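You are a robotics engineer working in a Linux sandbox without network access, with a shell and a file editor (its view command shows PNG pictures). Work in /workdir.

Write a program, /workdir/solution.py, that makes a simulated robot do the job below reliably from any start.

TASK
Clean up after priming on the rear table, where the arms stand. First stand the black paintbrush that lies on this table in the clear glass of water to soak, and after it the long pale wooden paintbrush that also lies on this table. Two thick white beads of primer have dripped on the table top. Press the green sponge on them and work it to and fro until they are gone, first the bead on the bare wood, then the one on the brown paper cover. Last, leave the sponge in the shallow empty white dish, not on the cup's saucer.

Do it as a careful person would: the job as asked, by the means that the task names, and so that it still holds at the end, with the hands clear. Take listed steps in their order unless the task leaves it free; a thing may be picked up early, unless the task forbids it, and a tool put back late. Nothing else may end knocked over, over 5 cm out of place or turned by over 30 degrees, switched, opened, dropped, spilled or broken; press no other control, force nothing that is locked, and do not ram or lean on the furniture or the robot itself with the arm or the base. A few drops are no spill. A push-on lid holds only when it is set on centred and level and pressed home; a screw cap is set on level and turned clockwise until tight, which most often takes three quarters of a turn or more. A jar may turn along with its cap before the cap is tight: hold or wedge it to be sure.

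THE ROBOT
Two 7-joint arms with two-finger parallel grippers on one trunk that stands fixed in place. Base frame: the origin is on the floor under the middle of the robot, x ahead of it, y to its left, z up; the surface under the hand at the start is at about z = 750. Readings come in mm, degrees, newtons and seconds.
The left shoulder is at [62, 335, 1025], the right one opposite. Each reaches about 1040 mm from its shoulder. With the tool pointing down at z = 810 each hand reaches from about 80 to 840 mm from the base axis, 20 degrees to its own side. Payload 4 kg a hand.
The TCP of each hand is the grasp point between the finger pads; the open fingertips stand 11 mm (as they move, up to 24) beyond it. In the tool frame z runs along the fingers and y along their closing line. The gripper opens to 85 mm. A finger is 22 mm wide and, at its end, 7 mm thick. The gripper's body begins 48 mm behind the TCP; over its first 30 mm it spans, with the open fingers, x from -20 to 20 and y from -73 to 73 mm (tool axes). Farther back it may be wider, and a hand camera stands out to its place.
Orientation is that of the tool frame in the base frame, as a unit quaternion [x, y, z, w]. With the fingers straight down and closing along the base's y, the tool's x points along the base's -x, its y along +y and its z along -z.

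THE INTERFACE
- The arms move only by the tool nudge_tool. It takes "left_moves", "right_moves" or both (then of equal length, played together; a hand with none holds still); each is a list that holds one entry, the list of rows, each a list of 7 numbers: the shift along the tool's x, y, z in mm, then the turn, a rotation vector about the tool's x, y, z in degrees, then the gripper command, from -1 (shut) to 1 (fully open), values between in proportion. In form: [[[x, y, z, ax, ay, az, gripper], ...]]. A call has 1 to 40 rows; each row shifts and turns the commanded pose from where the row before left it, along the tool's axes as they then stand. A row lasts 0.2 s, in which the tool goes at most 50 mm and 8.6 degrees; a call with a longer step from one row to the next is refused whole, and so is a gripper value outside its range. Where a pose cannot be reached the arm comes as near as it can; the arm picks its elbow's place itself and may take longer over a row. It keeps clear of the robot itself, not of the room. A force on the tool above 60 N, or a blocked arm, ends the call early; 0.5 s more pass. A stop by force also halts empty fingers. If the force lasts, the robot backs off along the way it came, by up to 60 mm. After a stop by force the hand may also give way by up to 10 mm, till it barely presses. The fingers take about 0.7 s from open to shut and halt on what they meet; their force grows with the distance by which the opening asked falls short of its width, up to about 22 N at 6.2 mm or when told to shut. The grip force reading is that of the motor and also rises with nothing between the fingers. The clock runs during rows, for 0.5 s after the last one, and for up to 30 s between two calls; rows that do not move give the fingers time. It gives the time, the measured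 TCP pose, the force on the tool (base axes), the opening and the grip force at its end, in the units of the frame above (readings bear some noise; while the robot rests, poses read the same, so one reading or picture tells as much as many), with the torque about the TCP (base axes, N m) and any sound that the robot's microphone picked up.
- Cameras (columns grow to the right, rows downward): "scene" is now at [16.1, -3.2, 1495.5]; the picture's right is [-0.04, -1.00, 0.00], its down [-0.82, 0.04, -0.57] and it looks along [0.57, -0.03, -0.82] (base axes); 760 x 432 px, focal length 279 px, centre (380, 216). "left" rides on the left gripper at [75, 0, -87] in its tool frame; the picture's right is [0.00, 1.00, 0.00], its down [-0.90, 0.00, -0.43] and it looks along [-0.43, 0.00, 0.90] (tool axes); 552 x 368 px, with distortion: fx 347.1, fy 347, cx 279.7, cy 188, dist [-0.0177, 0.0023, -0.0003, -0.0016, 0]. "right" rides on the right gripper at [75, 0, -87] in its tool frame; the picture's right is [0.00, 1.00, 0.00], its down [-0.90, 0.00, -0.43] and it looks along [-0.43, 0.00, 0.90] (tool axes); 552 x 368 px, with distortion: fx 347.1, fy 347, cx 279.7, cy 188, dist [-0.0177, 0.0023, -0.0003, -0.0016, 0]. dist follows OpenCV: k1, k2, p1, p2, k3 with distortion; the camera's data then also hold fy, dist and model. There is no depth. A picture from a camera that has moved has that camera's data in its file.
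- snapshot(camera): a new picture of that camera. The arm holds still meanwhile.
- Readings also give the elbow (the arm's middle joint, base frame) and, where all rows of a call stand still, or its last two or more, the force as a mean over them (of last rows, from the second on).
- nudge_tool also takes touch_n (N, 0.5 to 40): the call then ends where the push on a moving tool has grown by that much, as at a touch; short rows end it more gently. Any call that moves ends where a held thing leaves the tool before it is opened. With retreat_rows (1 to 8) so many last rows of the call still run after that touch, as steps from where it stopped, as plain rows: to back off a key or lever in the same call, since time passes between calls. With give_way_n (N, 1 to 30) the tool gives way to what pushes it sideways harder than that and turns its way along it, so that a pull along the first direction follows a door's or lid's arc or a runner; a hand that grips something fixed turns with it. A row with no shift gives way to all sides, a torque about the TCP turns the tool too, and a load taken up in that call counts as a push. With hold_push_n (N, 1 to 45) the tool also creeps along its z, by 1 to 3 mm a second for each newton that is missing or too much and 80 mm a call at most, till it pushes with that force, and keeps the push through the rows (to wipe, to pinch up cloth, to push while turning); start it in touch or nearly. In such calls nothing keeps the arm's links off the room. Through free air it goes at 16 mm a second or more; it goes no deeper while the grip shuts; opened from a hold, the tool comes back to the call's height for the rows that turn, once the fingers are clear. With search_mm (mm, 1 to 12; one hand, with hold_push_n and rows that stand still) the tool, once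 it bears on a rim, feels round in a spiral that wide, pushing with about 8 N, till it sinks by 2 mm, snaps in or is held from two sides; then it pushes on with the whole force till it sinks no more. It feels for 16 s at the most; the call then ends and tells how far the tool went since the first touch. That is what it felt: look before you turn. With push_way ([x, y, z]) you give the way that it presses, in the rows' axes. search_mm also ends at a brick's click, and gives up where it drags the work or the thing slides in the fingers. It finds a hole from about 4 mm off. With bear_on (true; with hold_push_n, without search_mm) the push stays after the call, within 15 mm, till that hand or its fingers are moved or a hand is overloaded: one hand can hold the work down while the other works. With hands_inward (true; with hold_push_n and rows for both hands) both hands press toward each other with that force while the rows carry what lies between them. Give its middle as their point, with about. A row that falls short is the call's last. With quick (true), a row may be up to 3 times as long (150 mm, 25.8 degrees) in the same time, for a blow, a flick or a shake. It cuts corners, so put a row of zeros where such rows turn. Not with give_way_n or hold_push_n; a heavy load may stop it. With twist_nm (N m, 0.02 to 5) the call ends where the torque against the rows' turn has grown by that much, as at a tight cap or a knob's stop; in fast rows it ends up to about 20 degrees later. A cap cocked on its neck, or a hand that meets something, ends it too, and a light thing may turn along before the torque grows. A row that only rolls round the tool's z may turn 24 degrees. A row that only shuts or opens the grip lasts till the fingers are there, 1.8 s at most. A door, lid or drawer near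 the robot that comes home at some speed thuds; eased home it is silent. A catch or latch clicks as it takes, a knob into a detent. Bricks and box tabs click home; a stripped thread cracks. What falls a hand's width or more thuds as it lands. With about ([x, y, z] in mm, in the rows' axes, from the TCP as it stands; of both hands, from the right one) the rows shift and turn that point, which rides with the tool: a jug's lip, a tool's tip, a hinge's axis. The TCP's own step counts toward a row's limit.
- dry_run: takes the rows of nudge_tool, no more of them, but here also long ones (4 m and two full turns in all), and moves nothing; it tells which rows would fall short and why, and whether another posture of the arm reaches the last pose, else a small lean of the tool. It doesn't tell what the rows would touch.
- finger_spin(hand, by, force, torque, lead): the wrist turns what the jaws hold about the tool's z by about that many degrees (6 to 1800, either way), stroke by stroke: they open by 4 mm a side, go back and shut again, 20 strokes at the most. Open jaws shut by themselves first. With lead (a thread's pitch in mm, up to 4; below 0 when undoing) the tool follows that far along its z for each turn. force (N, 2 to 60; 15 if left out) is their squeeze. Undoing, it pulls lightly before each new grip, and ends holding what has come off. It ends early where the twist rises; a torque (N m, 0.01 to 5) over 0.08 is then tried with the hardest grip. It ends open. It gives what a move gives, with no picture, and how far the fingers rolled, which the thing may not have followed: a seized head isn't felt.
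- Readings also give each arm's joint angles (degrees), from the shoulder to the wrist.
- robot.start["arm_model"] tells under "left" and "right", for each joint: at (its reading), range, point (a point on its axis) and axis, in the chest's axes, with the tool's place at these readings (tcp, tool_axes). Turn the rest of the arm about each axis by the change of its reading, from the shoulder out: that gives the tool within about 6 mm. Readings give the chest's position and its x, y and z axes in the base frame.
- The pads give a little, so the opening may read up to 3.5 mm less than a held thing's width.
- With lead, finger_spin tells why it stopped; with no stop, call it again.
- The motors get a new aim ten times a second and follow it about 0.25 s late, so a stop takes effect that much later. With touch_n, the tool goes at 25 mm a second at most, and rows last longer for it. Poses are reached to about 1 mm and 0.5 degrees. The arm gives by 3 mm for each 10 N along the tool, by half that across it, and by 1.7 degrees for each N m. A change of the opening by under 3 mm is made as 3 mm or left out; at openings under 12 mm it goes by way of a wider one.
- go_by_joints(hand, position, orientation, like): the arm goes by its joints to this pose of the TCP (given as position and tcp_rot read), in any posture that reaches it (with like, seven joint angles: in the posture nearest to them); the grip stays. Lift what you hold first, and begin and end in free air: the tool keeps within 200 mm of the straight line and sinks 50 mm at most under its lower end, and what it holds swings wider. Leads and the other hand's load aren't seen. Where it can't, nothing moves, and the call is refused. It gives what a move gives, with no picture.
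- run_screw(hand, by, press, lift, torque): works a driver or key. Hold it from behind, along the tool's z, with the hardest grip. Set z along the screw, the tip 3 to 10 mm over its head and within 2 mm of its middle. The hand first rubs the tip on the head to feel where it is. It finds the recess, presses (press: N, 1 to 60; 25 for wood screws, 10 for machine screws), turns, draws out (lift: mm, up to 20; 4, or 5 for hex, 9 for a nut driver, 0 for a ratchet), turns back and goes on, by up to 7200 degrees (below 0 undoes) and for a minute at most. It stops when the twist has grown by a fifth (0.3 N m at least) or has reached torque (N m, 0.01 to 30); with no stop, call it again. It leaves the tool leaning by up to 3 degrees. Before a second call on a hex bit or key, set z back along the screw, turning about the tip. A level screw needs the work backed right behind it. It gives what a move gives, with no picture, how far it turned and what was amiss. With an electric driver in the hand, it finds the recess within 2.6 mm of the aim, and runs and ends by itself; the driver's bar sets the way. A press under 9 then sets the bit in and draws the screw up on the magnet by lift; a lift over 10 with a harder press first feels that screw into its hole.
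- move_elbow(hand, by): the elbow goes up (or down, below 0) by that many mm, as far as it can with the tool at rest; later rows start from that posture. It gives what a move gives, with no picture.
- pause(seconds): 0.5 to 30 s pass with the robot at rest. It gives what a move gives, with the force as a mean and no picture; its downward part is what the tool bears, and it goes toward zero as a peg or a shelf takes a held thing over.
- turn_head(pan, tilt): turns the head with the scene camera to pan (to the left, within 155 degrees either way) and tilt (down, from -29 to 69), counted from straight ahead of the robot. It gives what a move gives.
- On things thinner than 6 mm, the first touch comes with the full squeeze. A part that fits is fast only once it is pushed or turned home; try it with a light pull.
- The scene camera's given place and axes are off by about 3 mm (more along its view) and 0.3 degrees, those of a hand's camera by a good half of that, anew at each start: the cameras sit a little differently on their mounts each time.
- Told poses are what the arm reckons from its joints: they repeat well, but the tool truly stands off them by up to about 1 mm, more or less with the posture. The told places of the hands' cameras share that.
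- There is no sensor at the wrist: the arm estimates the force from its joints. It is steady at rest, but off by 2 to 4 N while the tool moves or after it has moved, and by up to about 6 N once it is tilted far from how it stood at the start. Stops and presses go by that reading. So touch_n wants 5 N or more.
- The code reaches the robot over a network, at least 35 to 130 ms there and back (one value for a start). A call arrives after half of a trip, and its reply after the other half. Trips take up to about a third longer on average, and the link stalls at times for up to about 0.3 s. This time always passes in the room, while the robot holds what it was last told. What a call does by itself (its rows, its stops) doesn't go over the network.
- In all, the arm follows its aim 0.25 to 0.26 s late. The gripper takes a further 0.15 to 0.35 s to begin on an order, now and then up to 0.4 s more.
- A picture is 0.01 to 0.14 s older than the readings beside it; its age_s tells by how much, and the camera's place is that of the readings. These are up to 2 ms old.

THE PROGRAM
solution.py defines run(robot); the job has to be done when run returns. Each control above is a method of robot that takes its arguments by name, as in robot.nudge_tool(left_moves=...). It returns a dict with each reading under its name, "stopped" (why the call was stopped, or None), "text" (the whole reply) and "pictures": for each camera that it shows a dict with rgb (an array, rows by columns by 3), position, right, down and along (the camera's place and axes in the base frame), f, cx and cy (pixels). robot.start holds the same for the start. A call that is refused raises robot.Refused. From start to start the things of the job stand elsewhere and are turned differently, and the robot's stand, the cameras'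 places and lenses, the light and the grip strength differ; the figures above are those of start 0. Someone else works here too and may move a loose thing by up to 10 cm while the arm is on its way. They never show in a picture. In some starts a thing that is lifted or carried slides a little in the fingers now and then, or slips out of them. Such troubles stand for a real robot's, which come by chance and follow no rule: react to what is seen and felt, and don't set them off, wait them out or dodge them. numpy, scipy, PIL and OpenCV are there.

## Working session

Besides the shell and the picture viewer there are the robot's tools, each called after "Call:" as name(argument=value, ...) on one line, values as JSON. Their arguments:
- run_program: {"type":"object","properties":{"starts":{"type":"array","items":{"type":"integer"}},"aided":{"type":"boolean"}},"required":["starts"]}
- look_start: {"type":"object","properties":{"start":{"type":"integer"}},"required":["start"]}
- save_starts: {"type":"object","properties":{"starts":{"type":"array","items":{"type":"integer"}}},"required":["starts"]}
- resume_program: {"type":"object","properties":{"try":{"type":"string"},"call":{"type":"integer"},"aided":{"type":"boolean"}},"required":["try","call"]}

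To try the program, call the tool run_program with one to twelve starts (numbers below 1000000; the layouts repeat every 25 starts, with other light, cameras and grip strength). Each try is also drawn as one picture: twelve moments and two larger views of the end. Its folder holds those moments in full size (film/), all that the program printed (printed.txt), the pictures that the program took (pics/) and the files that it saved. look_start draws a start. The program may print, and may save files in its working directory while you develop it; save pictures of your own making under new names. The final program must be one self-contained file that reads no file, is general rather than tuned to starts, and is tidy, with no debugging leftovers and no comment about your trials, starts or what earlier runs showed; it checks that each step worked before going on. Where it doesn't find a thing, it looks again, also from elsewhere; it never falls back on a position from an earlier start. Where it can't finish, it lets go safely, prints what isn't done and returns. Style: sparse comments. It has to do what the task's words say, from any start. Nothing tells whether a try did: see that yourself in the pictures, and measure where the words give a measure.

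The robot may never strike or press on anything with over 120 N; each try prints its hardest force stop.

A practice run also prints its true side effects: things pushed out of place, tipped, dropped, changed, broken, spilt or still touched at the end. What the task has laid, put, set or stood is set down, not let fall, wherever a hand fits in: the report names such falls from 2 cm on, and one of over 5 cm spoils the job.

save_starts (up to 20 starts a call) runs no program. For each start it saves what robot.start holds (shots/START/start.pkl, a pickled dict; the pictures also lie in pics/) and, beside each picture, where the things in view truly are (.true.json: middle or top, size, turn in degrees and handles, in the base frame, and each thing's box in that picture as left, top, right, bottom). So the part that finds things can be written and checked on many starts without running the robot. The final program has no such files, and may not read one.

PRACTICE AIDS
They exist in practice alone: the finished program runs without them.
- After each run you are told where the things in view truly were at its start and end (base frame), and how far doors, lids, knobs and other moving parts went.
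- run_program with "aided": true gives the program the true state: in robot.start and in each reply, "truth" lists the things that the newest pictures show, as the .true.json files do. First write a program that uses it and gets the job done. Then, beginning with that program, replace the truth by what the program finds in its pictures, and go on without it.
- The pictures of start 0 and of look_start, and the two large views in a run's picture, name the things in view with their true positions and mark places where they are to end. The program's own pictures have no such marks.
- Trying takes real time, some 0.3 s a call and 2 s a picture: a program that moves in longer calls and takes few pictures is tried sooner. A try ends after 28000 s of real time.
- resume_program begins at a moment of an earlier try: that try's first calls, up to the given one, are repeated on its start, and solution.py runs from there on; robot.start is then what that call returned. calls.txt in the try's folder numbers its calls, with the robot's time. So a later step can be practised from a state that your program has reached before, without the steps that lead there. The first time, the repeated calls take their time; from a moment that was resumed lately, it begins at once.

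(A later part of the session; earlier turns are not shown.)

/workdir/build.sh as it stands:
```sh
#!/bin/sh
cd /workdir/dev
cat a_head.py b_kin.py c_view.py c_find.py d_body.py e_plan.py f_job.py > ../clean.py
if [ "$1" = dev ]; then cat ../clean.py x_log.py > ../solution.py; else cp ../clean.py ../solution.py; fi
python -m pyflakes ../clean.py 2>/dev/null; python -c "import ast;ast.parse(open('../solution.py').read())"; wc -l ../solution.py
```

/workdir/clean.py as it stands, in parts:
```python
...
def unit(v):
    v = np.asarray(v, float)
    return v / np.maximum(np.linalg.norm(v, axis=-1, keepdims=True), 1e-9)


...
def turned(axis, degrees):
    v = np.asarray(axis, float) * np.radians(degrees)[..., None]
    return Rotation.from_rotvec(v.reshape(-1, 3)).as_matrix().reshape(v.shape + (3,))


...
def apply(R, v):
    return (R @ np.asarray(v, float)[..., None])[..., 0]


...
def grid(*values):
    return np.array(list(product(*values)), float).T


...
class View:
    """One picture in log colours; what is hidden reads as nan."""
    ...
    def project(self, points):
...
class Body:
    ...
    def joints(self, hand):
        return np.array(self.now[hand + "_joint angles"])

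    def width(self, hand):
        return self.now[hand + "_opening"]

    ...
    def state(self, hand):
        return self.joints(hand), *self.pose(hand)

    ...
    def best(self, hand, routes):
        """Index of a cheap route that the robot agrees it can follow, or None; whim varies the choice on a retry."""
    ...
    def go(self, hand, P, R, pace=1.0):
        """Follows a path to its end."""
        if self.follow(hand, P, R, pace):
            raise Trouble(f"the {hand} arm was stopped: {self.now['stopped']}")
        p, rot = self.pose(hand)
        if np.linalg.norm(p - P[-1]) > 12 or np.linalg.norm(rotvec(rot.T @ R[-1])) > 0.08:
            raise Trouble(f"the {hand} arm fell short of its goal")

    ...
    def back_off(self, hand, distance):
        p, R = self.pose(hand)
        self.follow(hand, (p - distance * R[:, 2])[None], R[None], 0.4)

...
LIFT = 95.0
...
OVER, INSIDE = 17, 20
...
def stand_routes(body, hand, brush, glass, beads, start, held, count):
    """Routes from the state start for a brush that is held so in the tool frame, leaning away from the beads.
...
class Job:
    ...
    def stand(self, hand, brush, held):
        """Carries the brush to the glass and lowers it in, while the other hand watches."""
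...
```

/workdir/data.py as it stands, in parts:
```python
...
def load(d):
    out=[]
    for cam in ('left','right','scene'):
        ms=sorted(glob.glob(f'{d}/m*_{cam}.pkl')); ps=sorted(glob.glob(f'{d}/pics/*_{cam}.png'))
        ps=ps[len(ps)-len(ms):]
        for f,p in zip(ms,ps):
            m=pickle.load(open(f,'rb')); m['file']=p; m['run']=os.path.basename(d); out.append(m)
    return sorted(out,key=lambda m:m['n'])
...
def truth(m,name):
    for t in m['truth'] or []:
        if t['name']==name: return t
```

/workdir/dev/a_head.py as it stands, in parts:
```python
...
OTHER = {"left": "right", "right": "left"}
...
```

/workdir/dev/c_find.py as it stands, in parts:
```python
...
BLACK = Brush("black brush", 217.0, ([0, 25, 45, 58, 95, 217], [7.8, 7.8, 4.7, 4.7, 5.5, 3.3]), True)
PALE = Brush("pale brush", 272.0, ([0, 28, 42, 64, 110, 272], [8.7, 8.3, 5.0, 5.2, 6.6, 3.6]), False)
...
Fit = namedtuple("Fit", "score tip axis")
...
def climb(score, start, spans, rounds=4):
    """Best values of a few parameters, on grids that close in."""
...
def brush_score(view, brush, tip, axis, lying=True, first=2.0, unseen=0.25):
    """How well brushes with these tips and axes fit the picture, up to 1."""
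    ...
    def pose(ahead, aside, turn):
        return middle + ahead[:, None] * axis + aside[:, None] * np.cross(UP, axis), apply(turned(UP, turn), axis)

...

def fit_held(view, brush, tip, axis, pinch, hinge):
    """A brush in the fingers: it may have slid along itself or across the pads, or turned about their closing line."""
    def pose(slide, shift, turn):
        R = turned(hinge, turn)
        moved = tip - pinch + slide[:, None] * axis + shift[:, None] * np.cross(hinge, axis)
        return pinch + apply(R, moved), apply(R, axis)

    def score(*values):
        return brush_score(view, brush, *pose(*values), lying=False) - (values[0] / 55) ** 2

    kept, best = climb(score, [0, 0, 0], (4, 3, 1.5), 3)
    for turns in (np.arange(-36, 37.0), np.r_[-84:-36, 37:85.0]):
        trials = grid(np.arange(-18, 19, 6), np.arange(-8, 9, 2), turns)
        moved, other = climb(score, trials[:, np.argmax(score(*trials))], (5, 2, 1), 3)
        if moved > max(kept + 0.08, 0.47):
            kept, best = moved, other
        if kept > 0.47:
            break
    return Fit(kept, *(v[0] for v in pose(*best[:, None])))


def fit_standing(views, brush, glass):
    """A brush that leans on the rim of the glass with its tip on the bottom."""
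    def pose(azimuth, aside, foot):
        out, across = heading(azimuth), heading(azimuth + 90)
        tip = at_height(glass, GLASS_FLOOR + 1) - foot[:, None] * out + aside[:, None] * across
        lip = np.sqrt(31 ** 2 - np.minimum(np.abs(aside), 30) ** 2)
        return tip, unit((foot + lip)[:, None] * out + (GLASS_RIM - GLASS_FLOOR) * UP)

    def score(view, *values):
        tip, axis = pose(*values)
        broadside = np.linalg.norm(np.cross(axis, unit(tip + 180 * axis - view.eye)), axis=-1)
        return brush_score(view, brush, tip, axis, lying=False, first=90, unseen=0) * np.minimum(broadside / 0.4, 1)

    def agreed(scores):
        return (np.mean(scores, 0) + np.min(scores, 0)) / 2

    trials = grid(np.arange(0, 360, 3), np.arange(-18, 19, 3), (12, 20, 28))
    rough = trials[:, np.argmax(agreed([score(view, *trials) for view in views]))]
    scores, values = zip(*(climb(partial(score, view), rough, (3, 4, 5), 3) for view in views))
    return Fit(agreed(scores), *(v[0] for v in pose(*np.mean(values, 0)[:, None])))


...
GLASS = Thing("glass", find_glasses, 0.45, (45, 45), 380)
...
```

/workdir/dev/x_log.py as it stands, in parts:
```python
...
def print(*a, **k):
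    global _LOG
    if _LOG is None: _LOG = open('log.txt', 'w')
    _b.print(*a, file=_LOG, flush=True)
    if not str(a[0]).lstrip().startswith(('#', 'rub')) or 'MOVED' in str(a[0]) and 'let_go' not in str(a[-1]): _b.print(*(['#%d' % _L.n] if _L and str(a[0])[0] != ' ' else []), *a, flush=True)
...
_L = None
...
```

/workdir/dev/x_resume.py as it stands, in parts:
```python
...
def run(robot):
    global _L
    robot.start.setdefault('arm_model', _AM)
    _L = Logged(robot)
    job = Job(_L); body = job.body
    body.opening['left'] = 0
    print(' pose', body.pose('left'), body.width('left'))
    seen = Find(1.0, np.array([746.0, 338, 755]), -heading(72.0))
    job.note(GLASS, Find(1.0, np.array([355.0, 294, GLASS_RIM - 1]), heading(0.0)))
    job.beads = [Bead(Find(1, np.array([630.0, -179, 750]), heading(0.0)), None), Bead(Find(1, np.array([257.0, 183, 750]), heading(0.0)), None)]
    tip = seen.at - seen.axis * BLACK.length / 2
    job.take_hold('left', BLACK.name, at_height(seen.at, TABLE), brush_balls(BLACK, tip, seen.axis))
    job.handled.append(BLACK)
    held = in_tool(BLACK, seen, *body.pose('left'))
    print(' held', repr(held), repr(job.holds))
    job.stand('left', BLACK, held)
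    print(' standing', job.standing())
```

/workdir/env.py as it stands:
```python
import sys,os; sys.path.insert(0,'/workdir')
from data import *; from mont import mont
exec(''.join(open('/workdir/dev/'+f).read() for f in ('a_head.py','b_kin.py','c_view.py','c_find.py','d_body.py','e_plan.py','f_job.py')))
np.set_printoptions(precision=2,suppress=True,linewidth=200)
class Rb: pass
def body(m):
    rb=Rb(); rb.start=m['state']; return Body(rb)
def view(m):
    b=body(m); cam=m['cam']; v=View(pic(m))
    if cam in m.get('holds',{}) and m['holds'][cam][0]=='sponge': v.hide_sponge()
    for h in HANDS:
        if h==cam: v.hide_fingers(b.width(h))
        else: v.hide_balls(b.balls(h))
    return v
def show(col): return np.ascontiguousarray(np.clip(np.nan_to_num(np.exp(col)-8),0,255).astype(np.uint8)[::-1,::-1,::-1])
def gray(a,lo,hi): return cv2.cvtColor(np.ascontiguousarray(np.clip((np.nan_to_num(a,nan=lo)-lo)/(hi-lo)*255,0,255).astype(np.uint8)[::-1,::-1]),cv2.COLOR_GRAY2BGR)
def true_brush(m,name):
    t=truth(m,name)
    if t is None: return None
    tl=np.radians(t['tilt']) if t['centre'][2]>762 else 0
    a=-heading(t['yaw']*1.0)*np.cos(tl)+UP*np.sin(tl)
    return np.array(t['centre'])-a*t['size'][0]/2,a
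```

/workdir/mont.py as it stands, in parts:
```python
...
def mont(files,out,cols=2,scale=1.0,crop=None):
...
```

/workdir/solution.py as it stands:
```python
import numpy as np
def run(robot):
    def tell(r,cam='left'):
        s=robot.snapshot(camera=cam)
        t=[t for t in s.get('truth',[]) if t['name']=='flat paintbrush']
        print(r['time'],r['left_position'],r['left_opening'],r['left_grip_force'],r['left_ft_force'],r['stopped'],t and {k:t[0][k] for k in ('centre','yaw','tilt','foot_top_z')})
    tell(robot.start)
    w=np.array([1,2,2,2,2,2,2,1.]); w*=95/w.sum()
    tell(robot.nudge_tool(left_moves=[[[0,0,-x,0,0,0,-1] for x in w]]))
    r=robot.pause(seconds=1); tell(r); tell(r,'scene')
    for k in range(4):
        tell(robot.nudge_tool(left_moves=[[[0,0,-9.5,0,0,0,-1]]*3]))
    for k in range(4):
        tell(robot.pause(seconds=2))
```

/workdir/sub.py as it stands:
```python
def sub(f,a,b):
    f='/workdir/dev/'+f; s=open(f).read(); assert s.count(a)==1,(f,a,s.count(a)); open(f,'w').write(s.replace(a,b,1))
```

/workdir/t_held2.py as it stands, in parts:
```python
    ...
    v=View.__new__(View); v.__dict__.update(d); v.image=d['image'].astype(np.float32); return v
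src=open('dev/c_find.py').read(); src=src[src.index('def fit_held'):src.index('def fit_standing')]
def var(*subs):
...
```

Call:
resume_program(try="015_start86", call=34, aided=true)

```text
start 86: the program ran to its end; ended at 87 s after 22 calls; force stops 0; side effects: black brush is still touched; picture: runs/018_start86/film.png
truly, at the start (base frame, mm): flat paintbrush middle [746.0, 338.0, 755.0], turned 72.0 degrees; brush water glass middle [355.0, 294.0, 796.0], turned 44.0 degrees; bristle paintbrush middle [467.0, -287.0, 756.0], turned -134.0 degrees; sponge middle [275.0, -328.0, 766.0]; drip dish middle [306.0, -575.0, 758.0], turned 42.0 degrees; coffee cup middle [598.0, -533.0, 783.0], turned -55.0 degrees; plastic wrapping film middle [458.0, 80.0, 754.0], its own corners [[620.0, 26.0, 758.0], [542.0, 230.0, 754.0], [304.0, 124.0, 762.0], [375.0, -29.0, 782.0]], 90% lying open; saucer middle [591.0, -523.0, 760.0], turned 90.0 degrees; kitchen roll middle [819.0, -311.0, 862.0], turned 90.0 degrees; glasses case lid middle [583.0, -678.0, 779.0], turned to -0.0 degrees (shut 0.0, open 95.0)
truly, at the end (base frame, mm): flat paintbrush middle [744.0, 338.0, 964.0], turned 72.0 degrees; brush water glass middle [355.0, 294.0, 796.0], turned 44.0 degrees; bristle paintbrush middle [467.0, -287.0, 756.0], turned -134.0 degrees; sponge middle [275.0, -328.0, 766.0]; drip dish middle [306.0, -575.0, 758.0], turned 42.0 degrees; pencil sketch middle [767.0, 192.0, 750.0], its own corners [[887.0, 160.0, 750.0], [742.0, 313.0, 750.0], [648.0, 223.0, 750.0], [792.0, 71.0, 750.0]], 100% lying open; gold leaf backing card middle [897.0, 259.0, 750.0], turned 150.0 degrees; code card middle [1000.0, 272.0, 751.0], turned 140.0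 degrees; code card middle [1029.0, 251.0, 751.0], turned 142.0 degrees; class leaflet middle [1050.0, 235.0, 750.0], turned 133.0 degrees; plastic wrapping film middle [458.0, 80.0, 754.0], its own corners [[620.0, 26.0, 758.0], [542.0, 230.0, 754.0], [304.0, 124.0, 762.0], [375.0, -29.0, 782.0]], 90% lying open
truly, parts that move: glasses case lid turns from 0 (shut) to 95 (open) degrees: -0 at the start, -0 to -0 on the way, -0 at the end; easel prop leg turns from 0 (shut) to 43 (open) degrees: 42.7 at the start, 42.7 to 42.7 on the way, 42.7 at the end
66.3 [734.8, 306.6, 775.2] 11.2 39.8 [-1.0, 0.4, -0.1] None {'centre': [745.0, 338.0, 755.0], 'yaw': 72.0, 'tilt': 1, 'foot_top_z': [748.0, 762.0]}
68.5 [734.0, 306.4, 870.3] 11.2 39.7 [-0.1, -0.5, -0.6] None {'centre': [745.0, 338.0, 850.0], 'yaw': 72.0, 'tilt': 1, 'foot_top_z': [843.0, 857.0]}
70.3 [733.8, 306.6, 869.6] 11.2 39.0 [0.1, -0.6, -0.8] None {'centre': [745.0, 339.0, 850.0], 'yaw': 72.0, 'tilt': 1, 'foot_top_z': [843.0, 857.0]}
70.3 [733.8, 306.6, 869.6] 11.2 39.0 [0.1, -0.6, -0.8] None {'centre': [745.0, 339.0, 850.0], 'yaw': 72.0, 'tilt': 1, 'foot_top_z': [843.0, 857.0]}
71.7 [733.6, 306.5, 898.2] 11.2 40.1 [0.1, -0.1, -0.7] None {'centre': [744.0, 338.0, 878.0], 'yaw': 72.0, 'tilt': 1, 'foot_top_z': [871.0, 885.0]}
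73.0 [734.1, 306.7, 926.6] 11.2 39.1 [0.8, -0.1, -0.7] None {'centre': [745.0, 338.0, 907.0], 'yaw': 72.0, 'tilt': 1, 'foot_top_z': [900.0, 914.0]}
74.3 [733.5, 305.7, 955.1] 11.2 39.8 [0.5, 1.2, -0.4] None {'centre': [744.0, 338.0, 935.0], 'yaw': 72.0, 'tilt': 1, 'foot_top_z': [928.0, 942.0]}
75.6 [733.2, 306.1, 983.5] 11.2 39.8 [-0.4, 0.6, -0.9] None {'centre': [744.0, 338.0, 964.0], 'yaw': 72.0, 'tilt': 1, 'foot_top_z': [957.0, 971.0]}
78.3 [733.3, 306.2, 983.8] 11.2 39.5 [-0.5, 0.8, -0.9] None {'centre': [744.0, 338.0, 964.0], 'yaw': 72.0, 'tilt': 1, 'foot_top_z': [957.0, 971.0]}
81.0 [733.3, 306.2, 983.8] 11.2 39.8 [-0.5, 0.8, -0.8] None {'centre': [744.0, 338.0, 964.0], 'yaw': 72.0, 'tilt': 1, 'foot_top_z': [957.0, 971.0]}
83.7 [733.3, 306.2, 983.8] 11.2 39.7 [-0.4, 0.6, -0.7] None {'centre': [744.0, 338.0, 964.0], 'yaw': 72.0, 'tilt': 1, 'foot_top_z': [957.0, 971.0]}
86.5 [733.3, 306.2, 983.8] 11.2 39.5 [-0.5, 0.6, -0.8] None {'centre': [744.0, 338.0, 964.0], 'yaw': 72.0, 'tilt': 1, 'foot_top_z': [957.0, 971.0]}
```

```bash
cd /workdir && ./build.sh dev && python - <<'E'
s=open('dev/x_resume.py').read()
s=s[:s.index("    job.stand('left'")]+'''    body.back_off('left', LIFT)
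    routes = stand_routes(body, 'left', BLACK, job.known[GLASS.name].at, job.beads, body.state('left'), held, 100)
    i = body.best('left', routes)
    P, R = routes.P[i], routes.R[i]
    for k in range(0, OVER + 1, 2):
        body.go('left', P[k:k + 2], R[k:k + 2], 0.7)
        _L.snapshot(camera='scene')
        t = _L.truth['flat paintbrush']; p, rot = body.pose('left')
        print(' ', k, body.now['time'], p, rot[:, 2] * 100, rot[:, 0] * 100, body.width('left'), body.now['left_grip_force'], (t['centre'] - p) @ rot, t['tilt'], body.joints('left'))
'''
open('solution.py','a').write(s)
E
```

```text
1586 ../solution.py
```

Call:
resume_program(try="015_start86", call=34, aided=true)

```text
start 86: the program ran to its end; ended at 88 s after 20 calls; force stops 0; side effects: black brush is still touched; picture: runs/019_start86/film.png
truly, at the start (base frame, mm): flat paintbrush middle [746.0, 338.0, 755.0], turned 72.0 degrees; brush water glass middle [355.0, 294.0, 796.0], turned 44.0 degrees; bristle paintbrush middle [467.0, -287.0, 756.0], turned -134.0 degrees; sponge middle [275.0, -328.0, 766.0]; drip dish middle [306.0, -575.0, 758.0], turned 42.0 degrees; coffee cup middle [598.0, -533.0, 783.0], turned -55.0 degrees; plastic wrapping film middle [458.0, 80.0, 754.0], its own corners [[620.0, 26.0, 758.0], [542.0, 230.0, 754.0], [304.0, 124.0, 762.0], [375.0, -29.0, 782.0]], 90% lying open; saucer middle [591.0, -523.0, 760.0], turned 90.0 degrees; kitchen roll middle [819.0, -311.0, 862.0], turned 90.0 degrees; glasses case lid middle [583.0, -678.0, 779.0], turned to -0.0 degrees (shut 0.0, open 95.0)
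truly, at the end (base frame, mm): flat paintbrush middle [389.0, 351.0, 966.0], turned -120.0 degrees; brush water glass middle [355.0, 294.0, 796.0], turned 44.0 degrees; bristle paintbrush middle [467.0, -287.0, 756.0], turned -134.0 degrees; sponge middle [275.0, -328.0, 766.0]; drip dish middle [306.0, -575.0, 758.0], turned 42.0 degrees; plastic wrapping film middle [458.0, 80.0, 754.0], its own corners [[620.0, 26.0, 758.0], [542.0, 230.0, 754.0], [304.0, 124.0, 762.0], [375.0, -29.0, 782.0]], 90% lying open
truly, parts that move: glasses case lid turns from 0 (shut) to 95 (open) degrees: -0 at the start, -0 to -0 on the way, -0 at the end
 pose (array([734.8, 306.6, 775.2]), array([[ 0.3,  1. ,  0. ],
       [ 1. , -0.3,  0. ],
       [ 0. ,  0. , -1. ]])) 11.2
 held Fit(score=1.0, tip=array([141.8,   0.6,  20.7]), axis=array([-1.,  0., -0.])) {'left': Hold(name='black brush', offset=array([-11.2, -31.4,  25.2]), R=array([[ 0.3,  1. ,  0. ],
       [ 1. , -0.3,  0. ],
       [ 0. ,  0. , -1. ]]))}
  0 70.9 [696.3 310.8 892.6] [  2.4  11.6 -99.3] [62.2 77.6 10.6] 11.2 39.8 [33.6  0.4 20.3] 7 [ -0.5  52.3 -13.3  54.4  18.   74.3 -64.2]
  2 73.0 [658.3 316.5 910.4] [  5.4  22.1 -97.4] [85.  50.1 16.1] 11.2 39.8 [33.7 -0.1 20.4] 14 [  0.   45.7 -16.4  66.3  26.4  70.8 -52. ]
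  4 75.2 [620.7 320.4 928.5] [  7.9  33.3 -94. ] [97.9 15.3 13.7] 11.2 40.5 [33.5 -0.7 20.5] 20 [  1.9  40.3 -17.9  75.9  33.8  69.9 -39.3]
  6 77.3 [582.3 325.2 943.9] [  9.6  43.2 -89.7] [ 98.5 -16.9   2.4] 11.2 39.6 [33.3  0.1 19.7] 27 [  3.7  35.9 -19.7  84.1  40.   70.9 -27.7]
  8 79.4 [545.5 330.2 959.9] [ 11.8  53.2 -83.8] [ 87.8 -45.1 -16.3] 11.2 39.2 [33.1 -0.2 19.8] 33 [  5.1  32.7 -23.1  91.4  46.5  74.2 -15.8]
  10 81.5 [507.  334.4 973.2] [ 14.3  62.  -77.2] [ 66.3 -63.9 -39.1] 11.2 39.6 [33.6  0.1 19.5] 39 [  7.3  29.8 -25.6  98.7  51.1  77.5  -3. ]
  12 83.6 [469.2 339.5 985.6] [ 15.2  70.3 -69.5] [ 38.2 -69.  -61.4] 11.2 39.7 [32.5 -0.4 19.8] 46 [  9.9  28.3 -28.  104.6  53.8  82.7   9.7]
  14 85.7 [431.6 343.9 996.7] [ 17.   78.1 -60.1] [  6.3 -61.8 -78.4] 11.2 39.7 [32.9  0.  19.8] 53 [ 13.2  27.9 -30.6 110.8  55.7  88.4  21.4]
  16 87.8 [ 393.3  349.1 1004.6] [ 18.5  83.8 -51.3] [-27.  -45.8 -84.7] 11.2 39.9 [33.  -0.8 20.6] 59 [ 15.2  28.6 -35.  116.7  55.7  94.3  33.3]
```

```bash
cd /workdir && python - <<'E'
from env import *
import glob,re
rows={0:[],1:[]}
for d in sorted(glob.glob('runs/00[6789]*')+glob.glob('runs/01*')):
    if not os.path.exists(d+'/log.txt'): continue
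    prev=None
    for m in load(d):
        if m['tag'].startswith('watch') and m['cam']!='scene':
            hand=OTHER[m['cam']]
            if hand not in m.get('holds',{}): continue
            name=m['holds'][hand][0]; br=BLACK if name==BLACK.name else PALE
            tt=truth(m,'flat paintbrush' if br.dark else 'bristle paintbrush')
            if tt is None: continue
            b=body(m); p,R=b.pose(hand)
            c=np.array(tt['centre'],float); pinch=p+19*R[:,2]
            dist=np.linalg.norm(c-pinch)+br.length/2
            rows[int(br.dark)].append((dist,b.width(hand),m['state'][hand+'_grip_force'],((c-p)@R)[2]))
for k in (1,0):
    r=np.array(rows[k]); print('dark' if k else 'pale',len(r))
    for lo in range(100,280,8):
        s=r[(r[:,0]>=lo)&(r[:,0]<lo+8)]
        if len(s): print(lo,len(s),s[:,0].mean().round(),np.percentile(s[:,1],[0,25,50,75,100]))
E
grep -h -E " pick (left|right)|fit_held" runs/01[134]*/log.txt | sed -E 's/.* pick .* tip \[ *([-0-9.]+).* w ([0-9.]+) .*/P \1 \2/; s/.*fit_held.* w \[([0-9.]+)\].*/H \1/' | grep -E '^(P|H) ' | tr '\n' ' ' | sed 's/P /\nP /g' | awk '{d=$5-$3; printf "%s %s %s | ", $2,$3,$5} END{print ""}'
```

```text
dark 92
116 3 123.0 [11.5  11.5  11.5  11.55 11.6 ]
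124 6 127.0 [ 9.9  11.27 11.5  11.5  11.7 ]
132 5 139.0 [11.1 11.2 11.2 11.2 11.2]
140 74 144.0 [ 9.4 10.8 10.9 10.9 11.3]
156 2 162.0 [ 9.6  9.8 10.  10.2 10.4]
196 1 203.0 [7.5 7.5 7.5 7.5 7.5]
204 1 205.0 [7.5 7.5 7.5 7.5 7.5]
pale 71
148 26 154.0 [11.2 12.7 12.8 12.8 13. ]
156 31 158.0 [10.8 12.7 12.8 12.9 13. ]
164 1 168.0 [10.7 10.7 10.7 10.7 10.7]
172 8 175.0 [11.9  12.07 12.4  14.3  14.3 ]
180 1 182.0 [12.1 12.1 12.1 12.1 12.1]
196 4 201.0 [11.2  11.43 11.5  11.53 11.6 ]
   | 142.7 11.2 11.2 | -201.7 11.2 11.2 | 126. 11.6 11.2 | 157.2 12.8  | 179.6 12.4 12.4 | 143.7 10.8  | 143.5 10.8 10.8 | 157.8 12.8 12.8 | 143.4 10.8 10.8 | 157.7 12.8 12.8 | 143. 11.2 11.2 | -157.8 12.8 12.8 | -124.3 10.4  | -142.8 10.9 10.9 | -158.5 12.8 10.9 | 142.6 11.2 11.2 | 157.2 12.7 12.7 | -141.6 11.2 11.2 | 157.5 12.8 12.8 | 143.2 10.8 10.8 | 179. 12.1 12.1 | 143.1 10.8 10.8 | 157.9 13.0 13.0 | 139.8 9.6 9.6 | 158.1 12.8 12.8 | -143.7 11.2 10.8 | -158.1 12.8 12.8 | 142.9 11.2 10.8 | -157.7 12.8 12.5 | -127.1 9.9  | 123.6 9.9 9.9 | 158. 12.8  | -154.8 10.7 10.7 | -123. 11.6 11.6 | 157.7 12.8 12.8 | 128.4 10.4 10.4 | -157.6 12.7 12.7 | -144.2 11.2 9.6 | 156.8 12.9 12.5 | 143. 10.8 10.8 | -201.8 11.6 11.6 | 139.6 9.7 9.7 | 158.7 12.8 12.8 | -139.6 9.6 9.6 | -158. 12.7 12.7 | -123. 11.5 11.5 | 158.5 12.9 12.9 | -143.6 10.8 9.4 | -157.3 13.0 12.2 | -140.3 11.1 11.1 | -158. 12.9 12.9 | 142.7 11.2 11.2 | 157.4 12.9 12.9 | 143.4 10.9 10.9 | 158. 12.9 12.9 | 139.3 9.7 9.7 | 156.7 12.8 12.8 | -123.7 11.5 11.5 | 156.9 12.7 12.7 | 
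```

```bash
cd /workdir && python - <<'E'
from sub import sub
import re
s=open('dev/c_find.py').read()
a=s.index('def fit_held'); b=s.index('def fit_standing')
s=s[:a]+'''def fit_held(view, brush, tip, axis, pinch, hinge, narrowed):
    """A brush in the fingers: it may have swung about their closing line, shifted across the pads, or slid toward
    its thin end, the farther the more the fingers have narrowed on it."""
    play = min(18 + 22 * max(narrowed - 0.5, 0), brush.length - (pinch - tip) @ axis)

    def pose(slide, shift, turn):
        R = turned(hinge, turn)
        moved = tip - pinch - slide[:, None] * axis + shift[:, None] * np.cross(hinge, axis)
        return pinch + apply(R, moved), apply(R, axis)

    def score(*values):
        return brush_score(view, brush, *pose(*values), lying=False) - (values[0] / (3 * max(play, 18))) ** 2

    kept, best = climb(score, [0, 0, 0], (4, 3, 1.5), 3)
    for turns in (np.arange(-36, 37.0), np.r_[-84:-36, 37:85.0]):
        trials = grid(np.arange(-18, max(play, 0) + 1, 6), np.arange(-8, 9, 2), turns)
        moved, other = climb(score, trials[:, np.argmax(score(*trials))], (5, 2, 1), 3)
        if moved > max(kept + 0.08, 0.47):
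            kept, best = moved, other
        if kept > 0.47:
            break
    return Fit(kept, *(v[0] for v in pose(*best[:, None])))


'''+s[b:]
open('dev/c_find.py','w').write(s)
E
python heldset2.py | tail -30
cat > t_held3.py <<'E'
from env import *
import env,warnings,time; warnings.simplefilter('ignore')
from multiprocessing import Pool
S=pickle.load(open('heldset.pkl','rb'))
def mk(d):
    v=View.__new__(View); v.__dict__.update(d); v.image=d['image'].astype(np.float32); return v
N=[0,2,3.7]
def one(i):
    o=S[i]; v=mk(o['v']); br=BLACK if o['dark'] else PALE; r=[]
    for n in N:
        x=fit_held(v,br,o['tip0'],o['ax0'],o['p']+18*o['R'][:,2],o['R'][:,1],n); e=x.tip-o['tip']
        r.append((x.score,e@o['axis'],np.linalg.norm(e-(e@o['axis'])*o['axis'])))
    return r
t=time.time()
R=np.array(Pool(2).map(one,range(len(S)))); print(time.time()-t)
for k,name in enumerate(N):
    r=R[:,k]; ok=np.array([abs(o['slide'])<30 for o in S])
    print(name,'score',np.sort(r[ok,0])[:6],'along',np.sort(np.abs(r[ok,1]))[-8:],'across',np.sort(r[ok,2])[-6:])
    print('   ',[(S[i]['name'],S[i]['dark'],r[i].round(2).tolist(),round(S[i]['slide']),round(S[i]['turn'])) for i in np.argsort(-np.hypot(r[:,1],r[:,2]))[:8]])
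    print('   ',[(o['name'],r[i].round(2).tolist(),round(o['slide']),round(o['turn'])) for i,o in enumerate(S) if '016' in o['name']])
E
python t_held3.py
```

```text
163 92
008_start1#72 False 8 -0
008_start13#73 False 8 -6
009_start32#67 False 60 0
009_start33#86 False -1 15
009_start34#115 False 0 -14
009_start35#35 True 2 24
010_start38#53 True -0 -8
011_start53#99 False 5 -14
011_start55#80 True -0 -20
013_start17#77 False -1 7
013_start18#237 False -10 6
014_start41#81 False -5 -6
014_start46#41 True -2 15
014_start46#79 False 3 20
014_start48#77 False 1 -20
014_start68#43 True -0 -10
016_start86#6 True -28 -18
[-3.34 -1.16  0.08  2.14  4.72] 116
82.40403127670288
0 score [0.18 0.28 0.31 0.32 0.41 0.43] along [ 7.01  7.19  7.44 10.02 10.59 14.15 20.42 80.42] across [38.74 41.41 42.4  43.28 44.85 72.48]
    [('016_start86#11', True, [0.17, 242.02, 83.0], -46, -111), ('016_start86#6', True, [0.51, 80.42, 38.74], -28, -18), ('014_start46#98', False, [0.18, 20.42, 72.48], 4, 29), ('009_start32#67', False, [0.43, -61.01, 2.11], 60, 0), ('009_start32#76', False, [0.49, -57.5, 19.19], 60, 4), ('009_start32#71', False, [0.39, -59.36, 4.4], 60, 0), ('009_start34#115', False, [0.6, 14.15, 44.85], 0, -14), ('011_start60#77', False, [0.66, 2.82, 43.28], 2, -5)]
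    [('016_start86#6', [0.51, 80.42, 38.74], -28, -18), ('016_start86#11', [0.17, 242.02, 83.0], -46, -111)]
2 score [0.18 0.21 0.28 0.31 0.32 0.42] along [14.15 15.51 17.35 18.94 20.2  20.42 21.2  77.76] across [41.41 42.4  43.28 44.14 44.85 72.48]
    [('016_start86#11', True, [0.17, 242.17, 82.98], -46, -111), ('016_start86#6', True, [0.53, 77.76, 44.14], -28, -18), ('014_start46#98', False, [0.18, 20.42, 72.48], 4, 29), ('009_start32#67', False, [0.43, -61.01, 2.11], 60, 0), ('009_start34#115', False, [0.61, 14.15, 44.85], 0, -14), ('009_start32#76', False, [0.59, -40.15, 18.07], 60, 4), ('011_start60#77', False, [0.67, 2.82, 43.28], 2, -5), ('008_start4#89', False, [0.58, 5.65, 42.4], 0, 5)]
    [('016_start86#6', [0.53, 77.76, 44.14], -28, -18), ('016_start86#11', [0.17, 242.17, 82.98], -46, -111)]
3.7 score [0.18 0.21 0.28 0.31 0.32 0.42] along [14.15 15.51 18.04 18.94 20.2  21.2  22.03 77.71] across [41.41 42.4  43.28 44.22 44.85 70.75]
    [('016_start86#11', True, [0.17, 242.17, 82.98], -46, -111), ('016_start86#6', True, [0.53, 77.71, 44.22], -28, -18), ('014_start46#98', False, [0.18, 13.42, 70.75], 4, 29), ('009_start32#67', False, [0.43, -61.01, 2.11], 60, 0), ('009_start34#115', False, [0.61, 14.15, 44.85], 0, -14), ('009_start32#76', False, [0.6, -40.15, 18.07], 60, 4), ('011_start60#77', False, [0.67, 2.82, 43.28], 2, -5), ('008_start4#89', False, [0.58, 5.65, 42.4], 0, 5)]
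    [('016_start86#6', [0.53, 77.71, 44.22], -28, -18), ('016_start86#11', [0.17, 242.17, 82.98], -46, -111)]
```

```bash
cd /workdir && cat > t_held3.py <<'E'
from env import *
import env,warnings,time; warnings.simplefilter('ignore')
from multiprocessing import Pool
S=pickle.load(open('heldset.pkl','rb'))
def mk(d):
    v=View.__new__(View); v.__dict__.update(d); v.image=d['image'].astype(np.float32); return v
N=[0,2,3.7]
def one(i):
    o=S[i]; v=mk(o['v']); br=BLACK if o['dark'] else PALE; r=[]
    c=o['tip']+o['axis']*br.length/2
    for n in N:
        x=fit_held(v,br,o['tip0'],o['ax0'],o['p']+18*o['R'][:,2],o['R'][:,1],n); e=x.tip+x.axis*br.length/2-c
        r.append((x.score,e@x.axis,np.linalg.norm(e-(e@x.axis)*x.axis),*x.tip,*x.axis))
    return r
if __name__=='__main__':
  t=time.time()
  R=np.array(Pool(2).map(one,range(len(S)))); print(time.time()-t)
  for k,name in enumerate(N):
    r=R[:,k,:3]; ok=np.array([abs(o['slide'])<27 for o in S])&(r[:,0]>0.4)
    print(name,ok.sum(),'along',np.sort(r[ok,1])[:6],np.sort(r[ok,1])[-6:],'across',np.sort(r[ok,2])[-6:])
    print('   ',[(S[i]['name'],S[i]['dark'],r[i].round(2).tolist()) for i in np.argsort(-np.hypot(r[:,1],r[:,2]))[:8]])
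    print('   ',[(o['name'],r[i].round(2).tolist()) for i,o in enumerate(S) if '016' in o['name']])
  ims=[]
  for i,o in enumerate(S):
    if '016' in o['name']:
        v=mk(o['v']); im=cv2.imread(o['file']); hid=np.isnan(v.image[...,0]); im[hid]=im[hid]//2+(60,0,0)
        x=R[i,2]; a,b=v.project(np.array([x[3:6],x[3:6]+217*x[6:9]])).astype(int)
        for q in (a,b): cv2.circle(im,tuple(map(int,q)),4,(0,255,0),1)
        cv2.circle(im,tuple(map(int,v.project(o['tip']+o['axis']*108.5))),3,(0,0,255),1)
        ims.append(im)
  mont(ims,'view/b.png',2,1.5)
E
python t_held3.py
```

```text
85.25359153747559
0 154 along [-8.73 -7.75 -7.21 -6.54 -6.29 -6.04] [4.57 5.13 5.21 6.16 8.89 9.75] across [ 5.44  5.44  5.54  5.95  9.35 10.45]
    [('016_start86#11', True, [0.17, -16.51, 95.33]), ('009_start32#67', False, [0.43, -61.01, 2.46]), ('016_start86#6', True, [0.51, 60.67, 1.35]), ('009_start32#71', False, [0.39, -59.4, 1.65]), ('009_start32#76', False, [0.49, -58.44, 1.57]), ('011_start56#40', True, [0.48, 3.26, 10.45]), ('013_start18#237', False, [0.66, 9.75, 1.66]), ('008_start13#35', True, [0.67, 1.73, 9.35])]
    [('016_start86#6', [0.51, 60.67, 1.35]), ('016_start86#11', [0.17, -16.51, 95.33])]
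2 153 along [-14.02 -10.11  -7.75  -7.21  -6.04  -5.93] [13.78 14.11 15.71 17.09 20.12 20.38] across [5.18 5.44 5.44 5.54 5.95 9.35]
    [('016_start86#11', True, [0.17, -16.79, 95.17]), ('009_start32#67', False, [0.43, -61.01, 2.46]), ('016_start86#6', True, [0.53, 54.72, 0.88]), ('009_start32#76', False, [0.59, -41.07, 1.59]), ('009_start32#71', False, [0.53, -39.58, 1.83]), ('014_start46#93', False, [0.6, 20.38, 5.1]), ('009_start33#86', False, [0.54, 20.12, 0.63]), ('014_start48#85', False, [0.67, 17.09, 1.21])]
    [('016_start86#6', [0.53, 54.72, 0.88]), ('016_start86#11', [0.17, -16.79, 95.17])]
3.7 153 along [-14.02 -10.11  -7.75  -7.21  -6.04  -5.93] [14.11 16.29 17.09 20.12 20.38 20.46] across [5.18 5.44 5.44 5.54 5.95 9.35]
    [('016_start86#11', True, [0.17, -16.79, 95.17]), ('009_start32#67', False, [0.43, -61.01, 2.46]), ('016_start86#6', True, [0.53, 54.62, 0.88]), ('009_start32#76', False, [0.6, -41.07, 1.59]), ('009_start32#71', False, [0.6, -33.7, 1.88]), ('014_start46#93', False, [0.62, 20.38, 5.1]), ('014_start48#80', False, [0.54, 20.46, 2.18]), ('009_start33#86', False, [0.55, 20.12, 0.63])]
    [('016_start86#6', [0.53, 54.62, 0.88]), ('016_start86#11', [0.17, -16.79, 95.17])]
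```

View /workdir/view/b.png

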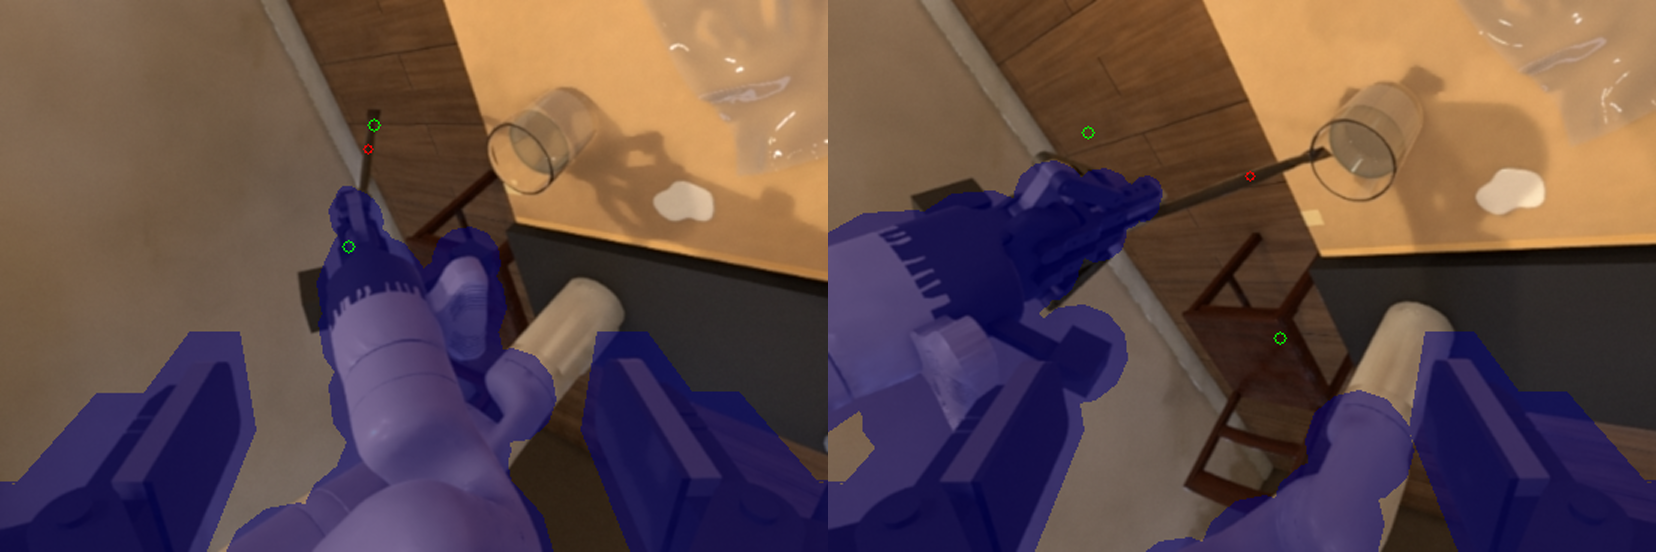

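```bash
cd /workdir && python - <<'E'
from sub import sub
sub('c_find.py','np.r_[-84:-36, 37:85.0]','np.r_[-120:-36, 37:121.0]')
E
python - <<'E'
from t_held3 import *
for i,o in enumerate(S):
    if '016' in o['name']:
        t=time.time(); print(np.array(one(i))[:,:3],time.time()-t)
        v=mk(o['v']); pinch=o['p']+18*o['R'][:,2]; c=o['tip']+o['axis']*108.5
        ax=unit(pinch-c); print('true turn',np.degrees(np.arctan2(np.cross(o['ax0'],ax)@o['R'][:,1],o['ax0']@ax)), 'dist',np.linalg.norm(pinch-c)+108.5, 'nominal',(pinch-o['tip0'])@o['ax0'])
        s=np.arange(-20,71,10.); print(np.c_[s,brush_score(v,BLACK,c-ax*108.5+s[:,None]*ax,ax,lying=False)].T)
E
```

```text
[[ 0.51 60.67  1.35]
 [ 0.53 54.72  0.88]
 [ 0.53 54.62  0.88]] 1.92863130569458
true turn -68.35050081797375 dist 206.19481942231994 nominal 141.76598677885886
[[-20.   -10.     0.    10.    20.    30.    40.    50.    60.    70.  ]
 [  0.04   0.06   0.08   0.09   0.1    0.14   0.18   0.24   0.28   0.28]]
[[  0.17 -16.51  95.33]
 [  0.17 -16.79  95.17]
 [  0.17 -16.79  95.17]] 1.792602300643921
true turn -79.32668544815405 dist 203.81074967953623 nominal 141.76598677885895
[[-20.   -10.     0.    10.    20.    30.    40.    50.    60.    70.  ]
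 [ -0.04  -0.05  -0.06  -0.02   0.04   0.14   0.16   0.19   0.17   0.09]]
```

```bash
cd /workdir && python - <<'E'
from sub import sub
sub('c_find.py','''    for turns in (np.arange(-36, 37.0), np.r_[-120:-36, 37:121.0]):
        trials = grid(np.arange(-18, max(play, 0) + 1, 6), np.arange(-8, 9, 2), turns)
        moved, other = climb(score, trials[:, np.argmax(score(*trials))], (5, 2, 1), 3)
''','''    for shifts, turns in ((range(-8, 9, 2), range(-36, 37)), (range(-16, 17, 2), np.arange(-105, 106, 1.5))):
        trials = grid(np.linspace(-18, play, 7), shifts, turns)
        moved, other = climb(score, trials[:, np.argmax(score(*trials))], ((play + 18) / 7, 2, 1), 3)
''')
E
python t_held3.py
```

```text
55.101717472076416
0 154 along [-8.73 -7.96 -7.75 -7.21 -6.54 -6.47] [5.12 5.21 5.55 6.16 8.89 9.75] across [ 5.44  5.44  5.54  6.07  9.38 10.42]
    [('009_start32#67', False, [0.43, -61.01, 2.46]), ('016_start86#6', True, [0.53, 59.56, 0.63]), ('009_start32#71', False, [0.39, -59.4, 1.65]), ('009_start32#76', False, [0.49, -58.44, 1.57]), ('016_start86#11', True, [0.49, 54.71, 2.3]), ('011_start56#40', True, [0.48, 3.48, 10.42]), ('013_start18#237', False, [0.66, 9.75, 1.66]), ('008_start13#35', True, [0.67, 1.78, 9.38])]
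    [('016_start86#6', [0.53, 59.56, 0.63]), ('016_start86#11', [0.49, 54.71, 2.3])]
2 154 along [-10.11  -7.75  -7.21  -6.53  -6.    -5.93] [ 9.75 10.59 13.73 17.45 20.5  20.74] across [ 5.44  5.44  5.54  5.82  9.38 10.32]
    [('009_start32#67', False, [0.43, -61.01, 2.46]), ('016_start86#6', True, [0.56, 49.86, 0.73]), ('009_start32#76', False, [0.59, -34.27, 1.99]), ('009_start32#71', False, [0.6, -29.16, 1.92]), ('014_start46#93', False, [0.6, 20.5, 5.1]), ('014_start46#79', False, [0.5, 20.74, 1.0]), ('014_start48#85', False, [0.66, 17.45, 1.31]), ('014_start46#84', False, [0.58, 13.73, 3.12])]
    [('016_start86#6', [0.56, 49.86, 0.73]), ('016_start86#11', [0.61, 2.8, 1.78])]
3.7 153 along [-10.11  -8.33  -7.75  -7.21  -6.1   -5.93] [11.27 16.53 19.52 20.1  20.65 22.69] across [5.18 5.44 5.44 5.54 5.57 9.67]
    [('009_start32#67', False, [0.43, -61.01, 2.46]), ('009_start32#71', False, [0.65, -24.5, 1.97]), ('014_start48#80', False, [0.55, 22.69, 2.38]), ('009_start32#76', False, [0.66, -21.48, 1.99]), ('014_start46#93', False, [0.61, 20.1, 5.12]), ('014_start46#79', False, [0.51, 20.65, 1.08]), ('014_start46#84', False, [0.6, 19.52, 3.46]), ('014_start48#85', False, [0.67, 16.53, 1.15])]
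    [('016_start86#6', [0.64, 9.35, 0.65]), ('016_start86#11', [0.69, 2.4, 1.8])]
```

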